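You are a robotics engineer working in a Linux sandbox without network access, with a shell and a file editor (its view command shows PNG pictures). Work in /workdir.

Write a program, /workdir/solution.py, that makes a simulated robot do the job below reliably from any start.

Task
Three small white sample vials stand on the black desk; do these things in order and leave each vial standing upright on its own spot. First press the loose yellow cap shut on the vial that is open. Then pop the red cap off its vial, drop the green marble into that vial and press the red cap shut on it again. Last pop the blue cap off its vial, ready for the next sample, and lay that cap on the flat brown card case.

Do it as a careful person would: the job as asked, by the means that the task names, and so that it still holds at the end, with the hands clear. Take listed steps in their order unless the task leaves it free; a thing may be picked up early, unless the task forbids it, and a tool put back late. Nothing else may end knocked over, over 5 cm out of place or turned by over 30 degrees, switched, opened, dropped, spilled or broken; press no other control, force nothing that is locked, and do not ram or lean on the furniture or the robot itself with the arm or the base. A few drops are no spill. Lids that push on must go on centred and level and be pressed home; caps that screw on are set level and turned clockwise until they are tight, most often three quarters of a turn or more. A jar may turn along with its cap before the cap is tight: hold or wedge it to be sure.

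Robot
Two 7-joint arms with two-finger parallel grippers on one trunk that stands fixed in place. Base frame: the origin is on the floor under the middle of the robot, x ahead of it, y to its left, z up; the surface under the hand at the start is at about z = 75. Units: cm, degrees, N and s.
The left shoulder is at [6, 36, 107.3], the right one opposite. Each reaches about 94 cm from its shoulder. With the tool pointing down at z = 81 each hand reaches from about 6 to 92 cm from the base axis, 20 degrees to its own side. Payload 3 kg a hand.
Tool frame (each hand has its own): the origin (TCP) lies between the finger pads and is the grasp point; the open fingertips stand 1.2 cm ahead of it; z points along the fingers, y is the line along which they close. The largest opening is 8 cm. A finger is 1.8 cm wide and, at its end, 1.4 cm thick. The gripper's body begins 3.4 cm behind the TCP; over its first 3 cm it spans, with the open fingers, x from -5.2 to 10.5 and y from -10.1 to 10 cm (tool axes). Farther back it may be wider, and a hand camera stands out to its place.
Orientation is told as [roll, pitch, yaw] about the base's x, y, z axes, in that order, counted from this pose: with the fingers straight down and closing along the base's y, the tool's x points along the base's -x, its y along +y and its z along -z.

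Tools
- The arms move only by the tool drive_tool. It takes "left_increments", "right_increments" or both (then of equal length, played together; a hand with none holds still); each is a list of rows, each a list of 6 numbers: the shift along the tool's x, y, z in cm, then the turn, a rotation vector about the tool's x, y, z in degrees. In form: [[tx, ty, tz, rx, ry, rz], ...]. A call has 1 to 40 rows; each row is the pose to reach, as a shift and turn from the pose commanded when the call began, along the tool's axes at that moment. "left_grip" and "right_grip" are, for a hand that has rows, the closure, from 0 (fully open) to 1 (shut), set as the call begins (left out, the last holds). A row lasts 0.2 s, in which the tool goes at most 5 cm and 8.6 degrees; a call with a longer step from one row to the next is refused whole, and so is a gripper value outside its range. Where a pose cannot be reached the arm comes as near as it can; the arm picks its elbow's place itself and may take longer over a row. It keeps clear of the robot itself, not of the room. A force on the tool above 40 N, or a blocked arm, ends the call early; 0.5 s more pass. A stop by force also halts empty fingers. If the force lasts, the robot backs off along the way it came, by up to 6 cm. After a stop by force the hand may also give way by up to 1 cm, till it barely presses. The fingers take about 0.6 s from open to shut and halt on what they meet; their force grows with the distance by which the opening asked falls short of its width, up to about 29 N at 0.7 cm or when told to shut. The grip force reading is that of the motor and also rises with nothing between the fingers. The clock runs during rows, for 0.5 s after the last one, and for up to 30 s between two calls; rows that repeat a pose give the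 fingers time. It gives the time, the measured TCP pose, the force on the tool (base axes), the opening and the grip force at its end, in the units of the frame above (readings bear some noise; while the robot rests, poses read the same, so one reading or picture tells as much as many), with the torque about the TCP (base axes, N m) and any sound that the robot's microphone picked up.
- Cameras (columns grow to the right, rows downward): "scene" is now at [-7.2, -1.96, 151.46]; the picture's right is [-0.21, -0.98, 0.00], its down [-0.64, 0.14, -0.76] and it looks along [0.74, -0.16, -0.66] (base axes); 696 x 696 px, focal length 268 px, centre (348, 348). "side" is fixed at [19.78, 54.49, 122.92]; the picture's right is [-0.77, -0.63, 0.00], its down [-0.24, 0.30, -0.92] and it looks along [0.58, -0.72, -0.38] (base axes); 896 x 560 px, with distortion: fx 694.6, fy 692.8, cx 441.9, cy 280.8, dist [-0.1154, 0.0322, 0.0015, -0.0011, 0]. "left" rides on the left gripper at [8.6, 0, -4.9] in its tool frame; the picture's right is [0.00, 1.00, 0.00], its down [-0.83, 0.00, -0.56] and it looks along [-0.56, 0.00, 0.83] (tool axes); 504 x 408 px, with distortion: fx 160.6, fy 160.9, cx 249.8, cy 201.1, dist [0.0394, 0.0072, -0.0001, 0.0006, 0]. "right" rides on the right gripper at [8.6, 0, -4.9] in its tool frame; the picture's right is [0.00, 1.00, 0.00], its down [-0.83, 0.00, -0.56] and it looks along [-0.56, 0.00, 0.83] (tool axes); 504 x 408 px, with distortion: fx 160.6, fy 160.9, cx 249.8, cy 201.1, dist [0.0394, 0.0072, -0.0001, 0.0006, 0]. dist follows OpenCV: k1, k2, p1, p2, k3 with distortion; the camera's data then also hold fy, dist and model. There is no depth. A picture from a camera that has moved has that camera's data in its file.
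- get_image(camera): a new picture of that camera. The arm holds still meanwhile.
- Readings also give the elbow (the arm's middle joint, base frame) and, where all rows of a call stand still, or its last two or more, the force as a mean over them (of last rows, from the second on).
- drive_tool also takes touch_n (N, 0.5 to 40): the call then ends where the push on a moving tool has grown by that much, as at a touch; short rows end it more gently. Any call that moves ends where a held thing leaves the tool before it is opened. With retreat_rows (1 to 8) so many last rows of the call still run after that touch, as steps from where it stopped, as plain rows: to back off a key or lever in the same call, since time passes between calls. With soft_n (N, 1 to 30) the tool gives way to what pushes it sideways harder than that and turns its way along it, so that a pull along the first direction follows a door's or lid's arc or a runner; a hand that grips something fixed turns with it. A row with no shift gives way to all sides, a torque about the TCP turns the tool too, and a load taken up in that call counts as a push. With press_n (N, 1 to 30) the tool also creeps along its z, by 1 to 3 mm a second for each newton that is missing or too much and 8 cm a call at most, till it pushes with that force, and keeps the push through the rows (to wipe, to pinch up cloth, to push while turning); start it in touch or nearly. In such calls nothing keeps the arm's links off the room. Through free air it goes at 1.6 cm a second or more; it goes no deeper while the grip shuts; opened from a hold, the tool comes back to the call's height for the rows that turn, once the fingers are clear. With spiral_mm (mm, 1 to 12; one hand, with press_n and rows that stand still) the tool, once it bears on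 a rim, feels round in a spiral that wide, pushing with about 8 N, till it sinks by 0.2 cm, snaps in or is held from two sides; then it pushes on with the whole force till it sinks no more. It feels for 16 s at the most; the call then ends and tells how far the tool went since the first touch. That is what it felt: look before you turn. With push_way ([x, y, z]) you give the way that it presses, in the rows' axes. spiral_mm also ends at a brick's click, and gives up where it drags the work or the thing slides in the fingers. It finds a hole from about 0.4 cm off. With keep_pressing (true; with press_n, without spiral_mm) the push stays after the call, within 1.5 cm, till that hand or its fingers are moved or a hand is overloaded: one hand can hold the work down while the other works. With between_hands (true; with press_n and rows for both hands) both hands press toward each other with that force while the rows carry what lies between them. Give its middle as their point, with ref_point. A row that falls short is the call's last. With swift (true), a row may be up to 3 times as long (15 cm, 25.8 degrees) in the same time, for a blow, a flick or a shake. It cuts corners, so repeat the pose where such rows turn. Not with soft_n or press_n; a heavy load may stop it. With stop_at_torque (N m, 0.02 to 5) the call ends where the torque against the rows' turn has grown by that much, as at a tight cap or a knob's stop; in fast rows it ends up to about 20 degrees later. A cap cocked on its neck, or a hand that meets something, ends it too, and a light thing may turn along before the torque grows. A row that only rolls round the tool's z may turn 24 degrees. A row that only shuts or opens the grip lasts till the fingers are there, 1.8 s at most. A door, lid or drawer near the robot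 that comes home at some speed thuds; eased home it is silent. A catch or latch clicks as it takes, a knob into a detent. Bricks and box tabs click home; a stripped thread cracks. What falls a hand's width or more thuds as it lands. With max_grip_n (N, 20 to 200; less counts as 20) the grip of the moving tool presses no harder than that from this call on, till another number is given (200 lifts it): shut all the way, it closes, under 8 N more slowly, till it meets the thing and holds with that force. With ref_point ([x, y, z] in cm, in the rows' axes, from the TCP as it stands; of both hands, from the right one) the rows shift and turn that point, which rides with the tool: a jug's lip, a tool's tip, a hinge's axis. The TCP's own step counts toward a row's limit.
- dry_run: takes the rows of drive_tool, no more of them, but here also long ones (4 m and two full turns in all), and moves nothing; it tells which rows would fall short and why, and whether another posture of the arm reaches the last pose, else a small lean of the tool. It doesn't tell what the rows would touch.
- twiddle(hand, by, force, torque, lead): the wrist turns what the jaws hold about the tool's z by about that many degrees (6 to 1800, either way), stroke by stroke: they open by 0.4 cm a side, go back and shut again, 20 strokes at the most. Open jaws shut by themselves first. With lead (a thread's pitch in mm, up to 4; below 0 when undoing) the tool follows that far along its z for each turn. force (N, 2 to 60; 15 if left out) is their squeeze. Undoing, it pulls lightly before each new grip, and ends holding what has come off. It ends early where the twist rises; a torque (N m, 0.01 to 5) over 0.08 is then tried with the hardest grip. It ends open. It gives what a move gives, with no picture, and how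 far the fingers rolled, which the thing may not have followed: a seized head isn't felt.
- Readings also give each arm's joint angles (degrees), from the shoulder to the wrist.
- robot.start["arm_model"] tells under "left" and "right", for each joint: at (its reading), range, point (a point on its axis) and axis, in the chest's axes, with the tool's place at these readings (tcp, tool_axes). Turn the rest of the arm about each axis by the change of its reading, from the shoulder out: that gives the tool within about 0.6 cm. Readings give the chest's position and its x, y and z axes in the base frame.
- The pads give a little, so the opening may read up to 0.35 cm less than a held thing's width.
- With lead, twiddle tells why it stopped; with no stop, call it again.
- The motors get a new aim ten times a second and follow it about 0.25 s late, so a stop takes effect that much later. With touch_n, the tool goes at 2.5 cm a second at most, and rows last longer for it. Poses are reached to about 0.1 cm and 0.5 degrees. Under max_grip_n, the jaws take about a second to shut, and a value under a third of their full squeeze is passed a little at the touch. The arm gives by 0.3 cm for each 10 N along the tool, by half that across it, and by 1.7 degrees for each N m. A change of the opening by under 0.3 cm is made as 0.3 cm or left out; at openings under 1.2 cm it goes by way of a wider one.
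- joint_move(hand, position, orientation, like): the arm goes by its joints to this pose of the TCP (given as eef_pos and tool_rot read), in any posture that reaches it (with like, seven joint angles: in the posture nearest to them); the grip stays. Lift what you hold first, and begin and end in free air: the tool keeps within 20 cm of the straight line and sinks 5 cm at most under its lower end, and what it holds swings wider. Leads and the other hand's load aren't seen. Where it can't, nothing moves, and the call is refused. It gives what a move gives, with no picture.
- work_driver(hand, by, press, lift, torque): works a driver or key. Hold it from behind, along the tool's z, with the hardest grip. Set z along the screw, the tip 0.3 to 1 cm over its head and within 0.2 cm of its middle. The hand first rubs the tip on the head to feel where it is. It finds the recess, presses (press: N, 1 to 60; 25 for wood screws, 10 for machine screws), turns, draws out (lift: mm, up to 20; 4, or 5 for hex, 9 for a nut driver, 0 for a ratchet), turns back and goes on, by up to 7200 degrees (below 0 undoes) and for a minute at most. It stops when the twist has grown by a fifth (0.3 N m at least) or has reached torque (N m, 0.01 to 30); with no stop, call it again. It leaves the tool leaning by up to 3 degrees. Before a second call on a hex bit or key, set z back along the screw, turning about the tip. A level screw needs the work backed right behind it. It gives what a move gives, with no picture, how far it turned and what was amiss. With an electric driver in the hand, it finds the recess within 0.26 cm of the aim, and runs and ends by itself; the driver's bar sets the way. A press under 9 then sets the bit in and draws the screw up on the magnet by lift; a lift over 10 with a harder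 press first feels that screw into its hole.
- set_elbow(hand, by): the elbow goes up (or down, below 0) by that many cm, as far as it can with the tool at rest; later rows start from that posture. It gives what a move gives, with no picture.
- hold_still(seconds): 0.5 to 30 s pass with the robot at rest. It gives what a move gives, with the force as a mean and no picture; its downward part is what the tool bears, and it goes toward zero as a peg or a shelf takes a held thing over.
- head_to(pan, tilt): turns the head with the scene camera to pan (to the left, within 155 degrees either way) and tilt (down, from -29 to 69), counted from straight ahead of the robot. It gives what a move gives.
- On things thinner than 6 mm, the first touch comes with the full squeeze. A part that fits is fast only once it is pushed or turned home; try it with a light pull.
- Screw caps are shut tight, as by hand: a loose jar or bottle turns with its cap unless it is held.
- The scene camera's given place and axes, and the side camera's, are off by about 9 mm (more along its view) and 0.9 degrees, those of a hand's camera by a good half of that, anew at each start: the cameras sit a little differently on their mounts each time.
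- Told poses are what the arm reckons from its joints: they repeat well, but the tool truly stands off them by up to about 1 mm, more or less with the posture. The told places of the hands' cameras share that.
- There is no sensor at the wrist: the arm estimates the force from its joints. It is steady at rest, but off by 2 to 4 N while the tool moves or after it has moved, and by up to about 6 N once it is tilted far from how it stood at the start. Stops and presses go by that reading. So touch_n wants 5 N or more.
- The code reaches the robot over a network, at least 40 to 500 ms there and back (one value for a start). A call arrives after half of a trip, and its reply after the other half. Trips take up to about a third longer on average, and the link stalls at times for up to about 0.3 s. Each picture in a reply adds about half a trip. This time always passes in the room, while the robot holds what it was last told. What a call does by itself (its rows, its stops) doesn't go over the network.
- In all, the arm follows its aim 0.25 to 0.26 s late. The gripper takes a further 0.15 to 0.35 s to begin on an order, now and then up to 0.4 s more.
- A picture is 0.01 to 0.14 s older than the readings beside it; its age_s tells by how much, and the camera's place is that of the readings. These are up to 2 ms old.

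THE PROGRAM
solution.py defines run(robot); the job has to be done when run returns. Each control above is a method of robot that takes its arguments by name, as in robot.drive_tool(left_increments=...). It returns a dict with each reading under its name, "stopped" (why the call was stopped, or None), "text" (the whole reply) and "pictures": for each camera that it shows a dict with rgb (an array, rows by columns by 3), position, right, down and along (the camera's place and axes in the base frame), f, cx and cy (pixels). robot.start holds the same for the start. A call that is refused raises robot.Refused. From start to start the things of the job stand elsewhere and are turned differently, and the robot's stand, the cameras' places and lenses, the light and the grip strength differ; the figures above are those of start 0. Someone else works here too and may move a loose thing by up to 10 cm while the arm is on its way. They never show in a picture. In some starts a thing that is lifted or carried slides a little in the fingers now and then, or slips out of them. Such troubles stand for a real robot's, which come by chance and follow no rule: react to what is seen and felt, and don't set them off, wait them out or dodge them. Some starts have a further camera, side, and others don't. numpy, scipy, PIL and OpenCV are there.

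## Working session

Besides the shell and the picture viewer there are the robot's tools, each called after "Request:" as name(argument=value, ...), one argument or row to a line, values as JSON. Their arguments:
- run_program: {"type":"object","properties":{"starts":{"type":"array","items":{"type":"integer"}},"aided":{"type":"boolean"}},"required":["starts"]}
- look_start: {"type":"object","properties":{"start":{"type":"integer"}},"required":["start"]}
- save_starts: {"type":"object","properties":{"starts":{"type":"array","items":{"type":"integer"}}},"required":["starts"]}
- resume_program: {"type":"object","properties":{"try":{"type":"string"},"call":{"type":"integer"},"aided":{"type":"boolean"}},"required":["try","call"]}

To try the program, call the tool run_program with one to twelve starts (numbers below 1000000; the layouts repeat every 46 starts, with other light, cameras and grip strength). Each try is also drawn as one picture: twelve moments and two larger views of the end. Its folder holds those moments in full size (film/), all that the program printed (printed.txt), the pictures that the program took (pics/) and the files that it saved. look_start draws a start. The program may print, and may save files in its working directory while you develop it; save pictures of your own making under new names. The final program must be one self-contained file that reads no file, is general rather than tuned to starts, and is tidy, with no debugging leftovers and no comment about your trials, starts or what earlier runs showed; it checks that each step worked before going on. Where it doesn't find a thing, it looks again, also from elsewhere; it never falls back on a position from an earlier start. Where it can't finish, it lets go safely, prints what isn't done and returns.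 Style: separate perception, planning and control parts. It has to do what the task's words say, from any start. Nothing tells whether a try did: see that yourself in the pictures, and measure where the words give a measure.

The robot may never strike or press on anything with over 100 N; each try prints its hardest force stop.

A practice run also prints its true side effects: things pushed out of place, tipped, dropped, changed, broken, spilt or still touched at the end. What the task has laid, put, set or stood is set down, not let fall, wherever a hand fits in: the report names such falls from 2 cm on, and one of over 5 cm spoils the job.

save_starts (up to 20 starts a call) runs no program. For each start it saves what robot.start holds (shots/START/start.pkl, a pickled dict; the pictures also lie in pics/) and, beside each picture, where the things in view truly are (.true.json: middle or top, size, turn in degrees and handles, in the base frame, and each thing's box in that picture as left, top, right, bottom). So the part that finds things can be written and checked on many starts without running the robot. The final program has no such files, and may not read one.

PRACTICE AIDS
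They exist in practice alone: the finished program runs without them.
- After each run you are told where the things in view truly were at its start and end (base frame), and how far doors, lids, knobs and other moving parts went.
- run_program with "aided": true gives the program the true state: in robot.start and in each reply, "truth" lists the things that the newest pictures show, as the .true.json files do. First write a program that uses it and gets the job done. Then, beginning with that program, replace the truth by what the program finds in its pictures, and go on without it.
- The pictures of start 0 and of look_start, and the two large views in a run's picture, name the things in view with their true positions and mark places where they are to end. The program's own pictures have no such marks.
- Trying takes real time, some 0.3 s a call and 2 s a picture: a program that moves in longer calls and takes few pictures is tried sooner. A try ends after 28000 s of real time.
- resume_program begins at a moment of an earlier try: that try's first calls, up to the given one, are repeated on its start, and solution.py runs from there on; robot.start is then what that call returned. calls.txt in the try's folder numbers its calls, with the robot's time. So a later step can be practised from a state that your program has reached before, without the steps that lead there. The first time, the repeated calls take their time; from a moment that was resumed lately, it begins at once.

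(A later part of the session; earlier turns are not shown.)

View /workdir/v/a.png

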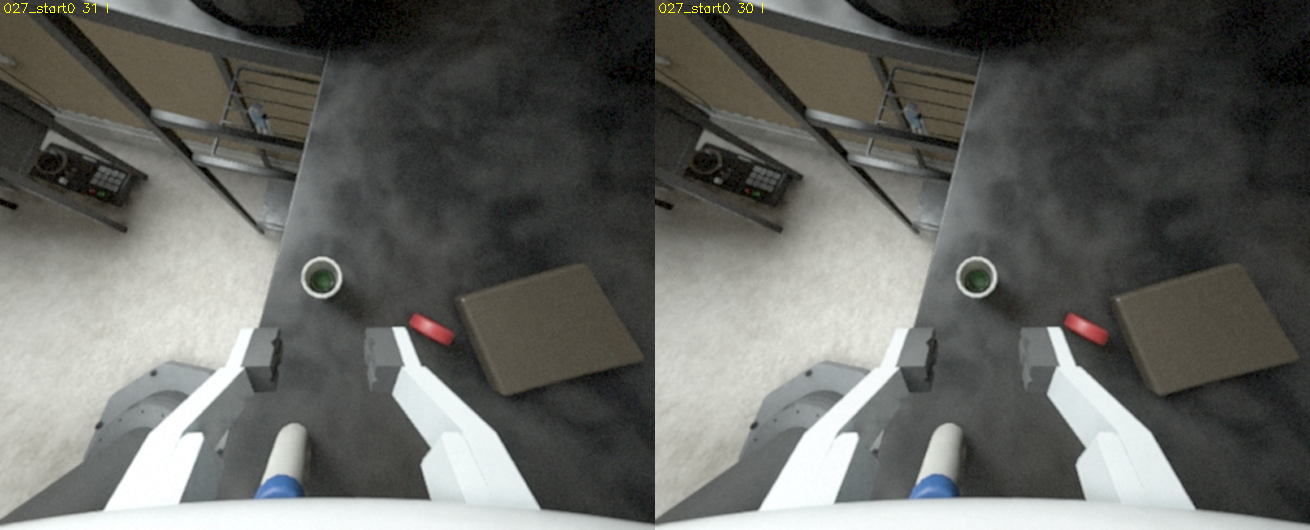

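```bash
cd /workdir && cat src/p2_percept.py && grep -n "def \|^class " src/p2_vision.py
```

```text
Sighting = namedtuple("Sighting", "source told ray height")    # the ray is in the camera's frame
Merits = namedtuple("Merits", "seen measured found")           # the least for a thing in its place, and elsewhere


class Eyes:
    """Keeps the scene up to date from the pictures, and gauges from them how the cameras sit on their mounts."""

    MOUNT_SPREADS = {"left": 0.5, "right": 0.5, "scene": 0.9}    # in cm and in degrees
    MERITS = {"cap": Merits(0.25, 0.55, 0.75), "marble": Merits(0.3, 0.5, 0.8),
              "vial": Merits(0.3, 0.35, 0.7), "card": Merits(0.35, 0.66, 0.66)}
    SCREEN_MERIT = 0.58
    CLOSE = 20.0      # the latest sighting from within this distance counts alone
    RANGE = 30.0      # how far from the middle of the things one is looked for

    def __init__(self):
        self.scene = Scene()
        self.mounts = {source: np.zeros(6) for source in self.MOUNT_SPREADS}
        self.landmarks = []    # every track that a coloured thing has had
        self.album = []        # the latest pictures, each with the name of its camera

    def glance(self, pictures):
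        """Get a first idea of where the things are, from the pictures of the start."""
        self.album = [(source, pictures[source]) for source in self.mounts if source in pictures]
        for view in self.views():
            if view.source in HANDS or not self.scene.places:
                self.absorb(view)

    def digest(self, hand, pose, picture):
        """Take in a picture from a hand at a pose; tells the names of the things seen."""
        self.album.append((hand, picture))
        seen = self.absorb(View(hand, picture, self.mounts[hand]))
        if self.scene.loads[hand] and not self.scene.carries_vial(hand):
            self.gauge_load(View(hand, picture, self.mounts[hand]), pose)
        return seen

    def views(self, sources=tuple(MOUNT_SPREADS)):
        return [View(source, picture, self.mounts[source]) for source, picture in self.album if source in sources]

    # ---- finding the things ----

    def absorb(self, view):
        scene = self.scene
        held = [load.name for load in scene.loads.values() if load]
        seen = {name for name in [*scene.open_vials(), *HUES] if name not in held and self.note(view, name)}
        self.calibrate()
        for name, track in scene.tracks.items():
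            points, weights = self.track_points(track, self.mounts)
            close = np.linalg.norm(points[-1] - track[-1].told.position) < self.CLOSE
            scene.places[name] = points[-1] if close else np.average(points, axis=0, weights=weights ** 2)
        for colour in scene.shut:
            if f"{colour} cap" in scene.places:
                drop = (SHAPES["cap"].height + SHAPES["vial"].height) / 2
                scene.expect(f"{colour} vial", scene.places[f"{colour} cap"] - UP * drop)
        return seen | {"card"} if self.shows_card(view) else seen

    def shows_card(self, view):
        places, yaws = self.scene.places, self.scene.yaws
        return "card" in places and card_merit(view, places["card"], yaws["card"]) > self.MERITS["card"].seen

    def findings(self, view, name):
        scene = self.scene
        if name in HUES:
            return self.coloured_findings(view, name)
        searches = [(scene.middle(), self.RANGE)] if scene.places else []
        if name in scene.places:
            searches.append((scene.places[name], scene.leeway))
        return [find_rim(view, np.append(around[:2], scene.desk + SHAPES["vial"].height), reach)
                for around, reach in searches]

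    def coloured_findings(self, view, name):
        """Findings of a cap or the marble on each thing that it could rest on."""
        scene, shape, outline = self.scene, shape_of(name), OUTLINES[name.split()[-1]]
        vials = scene.open_vials()
        vial_top = scene.desk + SHAPES["vial"].height
        if name.split()[0] in scene.shut:
            return find_coloured(view, name, [(vial_top + shape.height / 2, outline, None)])
        findings = []
        if name == "marble":
            findings += [Finding(scene.places[vial] - 0.8 * UP, 1.0) for vial in vials
                         if vial in scene.tracks and scene.tracks[vial][-1].told is view.told
                         and green_inside(view, scene.top(vial))]
        stands = [(shape.height / 2, outline, None)]
        if name != "marble" and scene.may_be_on_edge(name):
            stands += [(shape.radius, outline @ (turn([0, 0, yaw]) @ turn([0, 90, 0])).T, yaw)
                       for yaw in np.arange(0.0, 180.0, 12.0)]
        supports = [(scene.desk, lambda point: not scene.over_card(point)),
                    (scene.desk + CARD_SIZE[2], scene.over_card),
                    (vial_top, lambda point: any(scene.over_vial(point, vial) for vial in vials))]
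        for level, bears in supports:
            rests = [(level + rise, points, yaw) for rise, points, yaw in stands]
            findings += [finding for finding in find_coloured(view, name, rests) if bears(finding.centre)]
        return findings

    def note(self, view, name):
        """Add the most credible finding of a thing to its track, or begin a new one; tells if the thing was seen."""
        scene, merits = self.scene, self.MERITS[name.split()[-1]]
        options, glimpsed = [], False
        for finding in self.findings(view, name):
            stays = name in scene.places and np.linalg.norm(finding.centre - scene.places[name]) < scene.leeway
            glimpsed |= stays and finding.merit > merits.seen
            credit = finding.merit - (merits.measured if stays else merits.found)
            if credit > 0 and (not scene.places or np.linalg.norm(finding.centre - scene.middle()) < 1.5 * self.RANGE):
                options.append((credit - 0.1 * (finding.yaw is not None), stays, finding))
        if not options:
            return glimpsed
        _, stays, finding = max(options, key=lambda option: option[0])
        if not stays or name not in scene.tracks:
            scene.tracks[name] = []
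            if name in HUES:
                self.landmarks.append(scene.tracks[name])
        ray = (finding.centre - view.camera.position) @ view.camera.rotation
        scene.tracks[name].append(Sighting(view.source, view.told, ray, finding.centre[2]))
        scene.places[name] = finding.centre
        scene.yaws.pop(name, None)
        if finding.yaw is not None:
            scene.yaws[name] = finding.yaw
        return True

    def gauge_load(self, view, pose):
        """Measure where the thing that the hand holds sits; if it slides, it does so along the fingers."""
        load = self.scene.loads[view.source]
        expected = pose.position + pose.rotation @ load.centre
        tilt = Rotation.from_rotvec((lean_of(pose.rotation) - load.lean) * -pose.rotation[:, 1], degrees=True)
        rest = (expected[2], tilt.apply(OUTLINES[load.name.split()[-1]]), None)
        findings = [finding for finding in find_coloured(view, load.name, [rest])
                    if finding.merit > 0.5 and np.linalg.norm(finding.centre - expected) < 2.0]
        if findings:
            eye = (view.camera.position - pose.position) @ pose.rotation
            ray = (max(findings, key=lambda finding: finding.merit).centre - view.camera.position) @ pose.rotation
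            self.scene.loads[view.source] = load._replace(centre=eye + ray * (load.centre[0] - eye[0]) / ray[0])

    # ---- gauging the cameras ----

    @staticmethod
    def track_points(track, mounts):
        """Where each sighting puts the thing, and the inverse of how far off that may be."""
        turns = {source: turn(mount[3:]) for source, mount in mounts.items()}
        origins = np.array([told.position + told.rotation @ mounts[source][:3] for source, told, _, _ in track])
        rays = np.array([told.rotation @ turns[source] @ ray for source, told, ray, _ in track])
        points = hit_plane(origins, rays, np.array([sighting.height for sighting in track]))
        return points, 1 / (0.04 + 0.002 * np.sum(rays ** 2, axis=1) / np.abs(rays[:, 2]))

    def calibrate(self):
        """Find the mounts' errors under which the sightings of each resting thing agree best."""
        spreads = np.repeat(list(self.MOUNT_SPREADS.values()), 6)

        def disagreement(values):
            mounts, parts = dict(zip(self.mounts, values.reshape(-1, 6))), [values / spreads]
            for track in self.landmarks:
                if len(track) > 1:
                    points, weights = self.track_points(track, mounts)
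                    parts.append((points - np.average(points, axis=0, weights=weights ** 2))[:, :2].T * weights)
            return np.concatenate(parts, axis=None)

        fit = least_squares(disagreement, np.concatenate(list(self.mounts.values())), loss="soft_l1", max_nfev=20)
        self.mounts = dict(zip(self.mounts, fit.x.reshape(-1, 6)))

    # ---- what takes many pictures to find ----

    def map_card(self):
        finding = find_card(self.views(HANDS), self.scene.middle() + UP * CARD_SIZE[2] / 2, self.RANGE)
        self.scene.forget("card")
        if finding.merit > self.MERITS["card"].found:
            self.scene.places["card"], self.scene.yaws["card"] = finding.centre, finding.yaw

    def map_monitor(self):
        finding = find_screen(self.views(HANDS), self.scene.middle() + UP * SCREEN_RISE, 1.3 * self.RANGE)
        if finding.merit > self.SCREEN_MERIT:
            axes, half = turn([0, 0, finding.yaw]), MONITOR_SIZE / 2
            centre = finding.centre + axes @ [-half[0], 0.0, half[2] - SCREEN_RISE]
            self.scene.furniture = [Box(centre, half + [0.0, 2.0, 0.0], axes)]

    def map_tall_things(self):
        self.scene.tall = carve_tablet(self.views(), self.scene.middle(), self.scene.UNMAPPED_HEIGHT)
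9:def mounted(told, mount):
14:def hit_plane(origins, rays, height):
19:class View:
22:    def __init__(self, source, picture, mount):
31:    def distort(self, slopes):
38:    def project(self, points):
43:    def on_plane(self, pixel, height):
50:    def resolution(self, point):
55:def sample(image, pixels):
73:def chroma(rgb, hue):
79:def hue_mask(rgb, hue, spread, saturation):
84:def patches(view, hue):
100:def sharp_extents(strength, border):
111:def patch_centre(extents):
115:def fit_outline(view, extents, outline, height):
133:def find_coloured(view, name, rests):
144:def green_inside(view, mouth):
161:def own_hand_mask(view):
171:def top_view(view, image, points, slant):
178:def match_templates(images, contrast, around, reach, cell, templates, slant=30.0):
198:def brightness(view, blur):
202:def rim_template(flank):
206:def find_rim(view, around, reach):
215:def card_templates(yaws):
222:def warmth(view):
227:def find_card(views, around, reach):
239:def card_merit(view, centre, yaw):
244:def screen_templates(yaws, half_length, flank):
250:def find_screen(views, around, reach):
266:def tablet_mask(view, slack):
273:def carve_tablet(views, middle, height):
301:def hull_points(points, spacing):
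```

```bash
cd /workdir && ls -la src src_bak7 && wc -l src/* && cat build.sh && diff -rq src src_bak7
```

```text
src:
total 136
drwxr-xr-x  2 agent agent  4096 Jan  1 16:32 .
drwxr-xr-x 16 agent agent  4096 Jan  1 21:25 ..
-rw-r--r--  1 agent agent  3966 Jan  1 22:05 faults.py
-rw-r--r--  1 agent agent  1541 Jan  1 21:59 p0_head.py
-rw-r--r--  1 agent agent 10314 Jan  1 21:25 p1_body.py
-rw-r--r--  1 agent agent  9817 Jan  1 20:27 p2_percept.py
-rw-r--r--  1 agent agent  4310 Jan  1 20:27 p2_scene.py
-rw-r--r--  1 agent agent  3165 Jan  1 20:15 p2_stub.py
-rw-r--r--  1 agent agent 15897 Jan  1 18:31 p2_vision.py
-rw-r--r--  1 agent agent 31390 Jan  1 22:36 p3_plan.py
-rw-r--r--  1 agent agent  7603 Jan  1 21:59 p4_control.py
-rw-r--r--  1 agent agent 19380 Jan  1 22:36 p5_task.py
-rw-r--r--  1 agent agent  5237 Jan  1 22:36 trace.py

src_bak7:
total 132
drwxr-xr-x  2 agent agent  4096 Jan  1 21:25 .
drwxr-xr-x 16 agent agent  4096 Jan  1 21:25 ..
-rw-r--r--  1 agent agent  3395 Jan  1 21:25 faults.py
-rw-r--r--  1 agent agent  1440 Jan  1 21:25 p0_head.py
-rw-r--r--  1 agent agent  9723 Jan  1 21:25 p1_body.py
-rw-r--r--  1 agent agent  9817 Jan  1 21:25 p2_percept.py
-rw-r--r--  1 agent agent  4310 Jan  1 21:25 p2_scene.py
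-rw-r--r--  1 agent agent  3165 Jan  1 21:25 p2_stub.py
-rw-r--r--  1 agent agent 15897 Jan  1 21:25 p2_vision.py
-rw-r--r--  1 agent agent 28145 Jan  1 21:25 p3_plan.py
-rw-r--r--  1 agent agent  7228 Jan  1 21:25 p4_control.py
-rw-r--r--  1 agent agent 18838 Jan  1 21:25 p5_task.py
-rw-r--r--  1 agent agent  5052 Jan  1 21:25 trace.py
    63 src/faults.py
    46 src/p0_head.py
   227 src/p1_body.py
   176 src/p2_percept.py
   105 src/p2_scene.py
    59 src/p2_stub.py
   306 src/p2_vision.py
   526 src/p3_plan.py
   150 src/p4_control.py
   415 src/p5_task.py
    69 src/trace.py
  2142 total
#!/bin/bash
# build.sh [stub|dev|final] [out]
cd /workdir/src; out=../${2:-solution.py}
case $1 in
 stub) cat p0_head.py p1_body.py p2_scene.py p2_stub.py p3_plan.py p4_control.py p5_task.py trace.py > $out;;
 dev) cat p0_head.py p1_body.py p2_vision.py p2_scene.py p2_percept.py p3_plan.py p4_control.py p5_task.py trace.py > $out;;
 faults) cat p0_head.py p1_body.py p2_vision.py p2_scene.py p2_percept.py p3_plan.py p4_control.py p5_task.py trace.py faults.py > $out;;
 final) cat p0_head.py p1_body.py p2_vision.py p2_scene.py p2_percept.py p3_plan.py p4_control.py p5_task.py > $out;;
esac
Files src/faults.py and src_bak7/faults.py differ
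Files src/p0_head.py and src_bak7/p0_head.py differ
Files src/p1_body.py and src_bak7/p1_body.py differ
Files src/p3_plan.py and src_bak7/p3_plan.py differ
Files src/p4_control.py and src_bak7/p4_control.py differ
Files src/p5_task.py and src_bak7/p5_task.py differ
Files src/trace.py and src_bak7/trace.py differ
```

```bash
cd /workdir && cat src/p0_head.py src/p1_body.py
```

```text
"""Sample vials: shut the yellow cap, put the marble under the red one, lay the blue one on the card case.

The file has five parts: the robot's body (kinematics and shape), perception, planning, control
and the job itself. Units are cm, degrees and N; places are in the base frame unless said otherwise.
"""
import itertools
from collections import namedtuple
from contextlib import suppress
from operator import itemgetter

import cv2
import numpy as np
from scipy.ndimage import binary_dilation, label, map_coordinates
from scipy.optimize import least_squares
from scipy.spatial import ConvexHull
from scipy.spatial.distance import cdist
from scipy.spatial.transform import Rotation
from scipy.special import softmax

HANDS = ("left", "right")
COLOURS = ("yellow", "red", "blue")
UP = np.array([0.0, 0.0, 1.0])
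LEVEL = np.array([1.0, 1.0, 0.0])

Shape = namedtuple("Shape", "radius height")
SHAPES = {"vial": Shape(1.2, 4.0), "cap": Shape(1.3, 0.9), "marble": Shape(0.8, 1.6)}
CARD_SIZE = np.array([6.5, 9.0, 1.2])
DESK_HEIGHT = 75.0
WORKING_REACH = 65.0    # how far ahead of the robot the search for the things begins


class Setback(Exception):
    """A step did not go as planned; it may work when tried afresh."""


class Refusal(Setback):
    """The robot would not make a move."""


def combinations(*values):
    """One array for each list of values; together they run through all combinations."""
    return [grid.ravel() for grid in np.meshgrid(*values, indexing="ij")]


def shape_of(name):
    return SHAPES[name.split()[-1]]


# ======================================================================================
# The robot's body
# ======================================================================================

Pose = namedtuple("Pose", "position rotation")
Box = namedtuple("Box", "centre half axes")

TOOL_DOWN = np.diag([-1.0, 1.0, -1.0])
FULL_OPENING = 8.0
CAMERA_SEAT = np.array([8.6, 0.0, -4.9])    # in the tool frame
CAMERA_AXES = np.array([[0.0, -0.826, -0.563], [1.0, 0.0, 0.0], [0.0, -0.563, 0.826]])
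SIGHT_LINE = np.array([-0.42, 0.0, 0.91])   # a direction in the tool frame that the camera sees well
CORNERS = np.array(list(itertools.product((-1, 1), repeat=3)))


def other(hand):
    return HANDS[1 - HANDS.index(hand)]


def turn(vector):
    """Rotation matrix of a rotation vector in degrees."""
    return Rotation.from_rotvec(vector, degrees=True).as_matrix()


def heading(azimuth):
    """Level unit vector(s) at an azimuth."""
    angle = np.radians(azimuth)
    return np.stack([np.cos(angle), np.sin(angle), np.zeros_like(angle)], axis=-1)


def attitude(facing, lean):
    """Tool rotation(s) with the camera toward an azimuth. A positive lean brings the camera on top."""
    ahead, angle = heading(facing), np.radians(lean)[..., None]
    x, z = ahead * np.cos(angle) + UP * np.sin(angle), ahead * np.sin(angle) - UP * np.cos(angle)
    return np.stack([x, np.cross(z, x), z], axis=-1)


def ahead_of(rotation):
    """The level direction that the hand faces."""
    return np.cross(UP, rotation[..., 1])


def azimuth_of(vector):
    return np.degrees(np.arctan2(vector[..., 1], vector[..., 0]))


def lean_of(rotation):
    return np.degrees(np.arcsin(rotation[..., 2, 0]))


def shifted(pose, shift):
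    return Pose(pose.position + shift, pose.rotation)


def spin_between(start, end):
    """The rotation vector, about the first pose's own axes, that turns it like the second."""
    return Rotation.from_matrix(start.rotation.T @ end.rotation).as_rotvec(degrees=True)


def between(start, end, step, twist):
    """Poses on the straight way from start (left out) to end, at most step cm and twist degrees apart."""
    shift, spin = end.position - start.position, spin_between(start, end)
    count = int(np.ceil(max(np.linalg.norm(shift) / step, np.linalg.norm(spin) / twist, 1)))
    return [Pose(start.position + part * shift, start.rotation @ turn(part * spin))
            for part in np.arange(1, count + 1) / count]


def box(centre, half, pitch=0.0):
    return Box(np.array(centre, float), np.array(half, float), turn([0, pitch, 0]))


PALM = [
    box((0, 0, -4.3), (1.85, 10.1, 0.9)),
    box((0, 0, -6.1), (2.2, 10.1, 0.9)),
    box((0, 0, -8.0), (2.6, 10.1, 1.0)),
    box((0, 0, -10.1), (3.1, 10.1, 1.1)),
    box((-4.0, 0, -6.7), (1.2, 2.2, 1.9)),        # housing on the back of the hand
    box((9.5, 0, -7.2), (1.3, 1.4, 1.35), -34),   # camera
    box((5.4, 0, -8.7), (3.3, 0.6, 0.6), -22),    # camera stalk
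    box((0, 0, -14.0), (4.4, 4.4, 3.0)),          # last link of the arm
    box((0, 0, -13.2), (3.0, 9.5, 2.2)),
]


def shanks(opening):
    return [box((0, side * (opening / 2 + 1.55), -2.1), (1.05, 1.05, 1.3)) for side in (-1, 1)]


def pads(opening):
    return [box((0, side * (opening / 2 + 0.7), 0.25), (0.88, 0.7, 0.9)) for side in (-1, 1)]


def hand_boxes(opening):
    """The shape of a hand in its tool frame."""
    return PALM + shanks(opening) + pads(opening)


def tip_drop(lean):
    """How far the fingertips' lowest point lies under the TCP when the hand leans."""
    angle = np.radians(np.abs(lean))
    return 1.2 * np.cos(angle) + 0.9 * np.sin(angle) - 0.08 * np.sin(2 * angle)


def box_corners(boxes):
    return np.vstack([(CORNERS * part.half) @ part.axes.T + part.centre for part in boxes])


def box_edges(boxes, spacing=1.0):
    """Points along the edges of the boxes."""
    points = []
    for part in boxes:
        ticks = [np.linspace(-half, half, int(2 * half / spacing) + 2) for half in part.half]
        grid = np.stack(np.meshgrid(*ticks), axis=-1).reshape(-1, 3)
        on_edge = np.isclose(np.abs(grid), part.half).sum(axis=1) >= 2
        points.append(grid[on_edge] @ part.axes.T + part.centre)
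    return np.vstack(points)


def box_distance(boxes, points):
    """Signed distance of each point from the nearest box."""
    nearest = np.full(points.shape[:-1], np.inf)
    for part in boxes:
        outside = np.abs((points - part.centre) @ part.axes) - part.half
        distance = np.linalg.norm(np.maximum(outside, 0), axis=-1) + np.minimum(outside.max(axis=-1), 0)
        nearest = np.minimum(nearest, distance)
    return nearest


class Arm:
    """Kinematics of one arm. All methods take a batch of postures or poses."""

    LINK_RADII = np.array([5.2, 5.3, 3.5, 4.5, 6.2, 6.2, 6.5, 4.8, 4.6, 4.8])
    BODY_RADII = np.append(LINK_RADII, np.full(9, 7.5))
    REACHING = np.array([0.0, 30.0, 0.0, 90.0, 0.0, 60.0, 0.0])
    LEVER = 20.0

    def __init__(self, start, hand):
        model, chest = start["arm_model"][hand], np.array(start["chest position"])
        self.zero = np.array(model["at"])
        self.low, self.high = np.array(model["range"]).T
        self.points = np.array(model["point"]) + chest
        self.axes = np.array(model["axis"])
        self.axes /= np.linalg.norm(self.axes, axis=1, keepdims=True)
        self.tool = Pose(np.array(model["tcp"]) + chest,
                         Rotation.from_matrix(np.array(model["tool_axes"]).T).as_matrix())
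        self.shoulder = self.points[0]
        self.span = np.linalg.norm(np.diff(self.points[[0, 3, 4]], axis=0), axis=1).sum()
        self.inward = -np.sign(self.shoulder[1])

    def forward(self, joints):
        """The tool's poses, and a point and the direction of every joint axis."""
        rotation = np.tile(np.eye(3), (len(joints), 1, 1))
        offset = np.zeros((len(joints), 3))
        points, axes = [], []
        for point, axis, angle in zip(self.points, self.axes, np.radians(joints - self.zero).T):
            points.append(rotation @ point + offset)
            axes.append(rotation @ axis)
            skew = np.cross(np.eye(3), axis)
            rotation = rotation @ (np.eye(3) + np.multiply.outer(np.sin(angle), skew)
                                   + np.multiply.outer(1 - np.cos(angle), skew @ skew))
            offset = points[-1] - rotation @ point
        tool = Pose(rotation @ self.tool.position + offset, rotation @ self.tool.rotation)
        return tool, np.stack(points, axis=1), np.stack(axes, axis=1)

    def pose(self, joints):
        """The tool's pose for a single posture."""
        tool = self.forward(joints[None])[0]
        return Pose(tool.position[0], tool.rotation[0])

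    def refine(self, poses, joints, steps, free_roll=False):
        """Inverse kinematics from the given postures, keeping the elbow's swivel: joints and what they miss by."""
        low, high, swivel = self.low + 3, self.high - 3, joints[:, 2]
        if free_roll:
            low[6], high[6] = -np.inf, np.inf
        for step in range(steps + 1):
            tool, points, axes = self.forward(joints)
            twist = Rotation.from_matrix(poses.rotation @ tool.rotation.transpose(0, 2, 1)).as_rotvec()
            error = np.hstack([poses.position - tool.position, self.LEVER * twist])
            miss = np.linalg.norm(error, axis=1)
            if step == steps:
                return joints, miss
            effect = np.concatenate([np.cross(axes, tool.position[:, None] - points), self.LEVER * axes], axis=2)
            drift = np.zeros_like(joints)
            if step < steps / 2:
                drift[:, 2] = 0.3 * np.radians(swivel - joints[:, 2])
            system = effect.transpose(0, 2, 1) @ effect + (0.1 + 2 * miss)[:, None, None] * np.eye(6)
            wanted = error - np.einsum("nji,nj->ni", effect, drift)
            change = np.degrees(drift + (effect @ np.linalg.solve(system, wanted[..., None]))[..., 0])
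            change *= 20 / np.maximum(20, np.abs(change).max(axis=1, keepdims=True))
            joints = np.clip(joints + change, low, high)

    def solve(self, poses, swivel=0.0):
        """Natural postures for the poses, with the elbow up or swivelled aside, and what they miss by."""
        joints = np.tile(self.REACHING, (len(poses.position), 1))
        joints[:, 2] = swivel
        joints = self.refine(poses, joints, 24, free_roll=True)[0]
        joints[:, 2] = swivel
        middle = (self.low[6] + self.high[6]) / 2
        joints[:, 6] = (joints[:, 6] - middle + 180) % 360 - 180 + middle
        return self.refine(poses, joints, 24)

    def links(self, joints):
        """Centres of the balls (LINK_RADII) that cover the forearm and the wrist."""
        tool, points, axes = self.forward(joints)
        elbow, wrist, fingers = points[:, 3], points[:, 4], tool.rotation[:, :, 2]
        forearm = axes[:, 4] * np.sign(np.sum(axes[:, 4] * (wrist - elbow), axis=1, keepdims=True))
        side = axes[:, 5] * self.inward
        knuckle = tool.position + fingers * np.sum((wrist - tool.position) * fingers, axis=1, keepdims=True)
        return np.stack([wrist, wrist + 8 * side, wrist - 9 * forearm + 9 * side, wrist - 16 * forearm + 5 * side,
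                         wrist - 22 * forearm, wrist - 30 * forearm, elbow,
                         knuckle, knuckle - 4 * fingers, (wrist + knuckle) / 2], axis=1)

    def body(self, joints):
        """Centres of the balls (BODY_RADII) that cover the whole arm, from its column to its wrist."""
        _, points, axes = self.forward(joints)
        shoulder, elbow = points[:, 0], points[:, 3]
        upper = [shoulder - 20 * UP, shoulder - 10 * UP, shoulder + 6.5 * axes[:, 1], shoulder - 6.5 * axes[:, 1],
                 *np.linspace(shoulder, points[:, 2], 5)[1:4], elbow + 5.5 * axes[:, 3], elbow - 5.5 * axes[:, 3]]
        return np.hstack([self.links(joints), np.stack(upper, axis=1)])

    def strain(self, joints):
        """Cost of each posture from its nearness to the arm's full stretch and to the ends of its joints' ranges."""
        stretch = self.span - np.linalg.norm(self.forward(joints)[1][:, 4] - self.shoulder, axis=1)
        play = np.minimum(joints - self.low, self.high - joints).min(axis=1)
        return 6 * np.exp(-stretch / 0.6) + 4 * np.exp(-play / 6)
```

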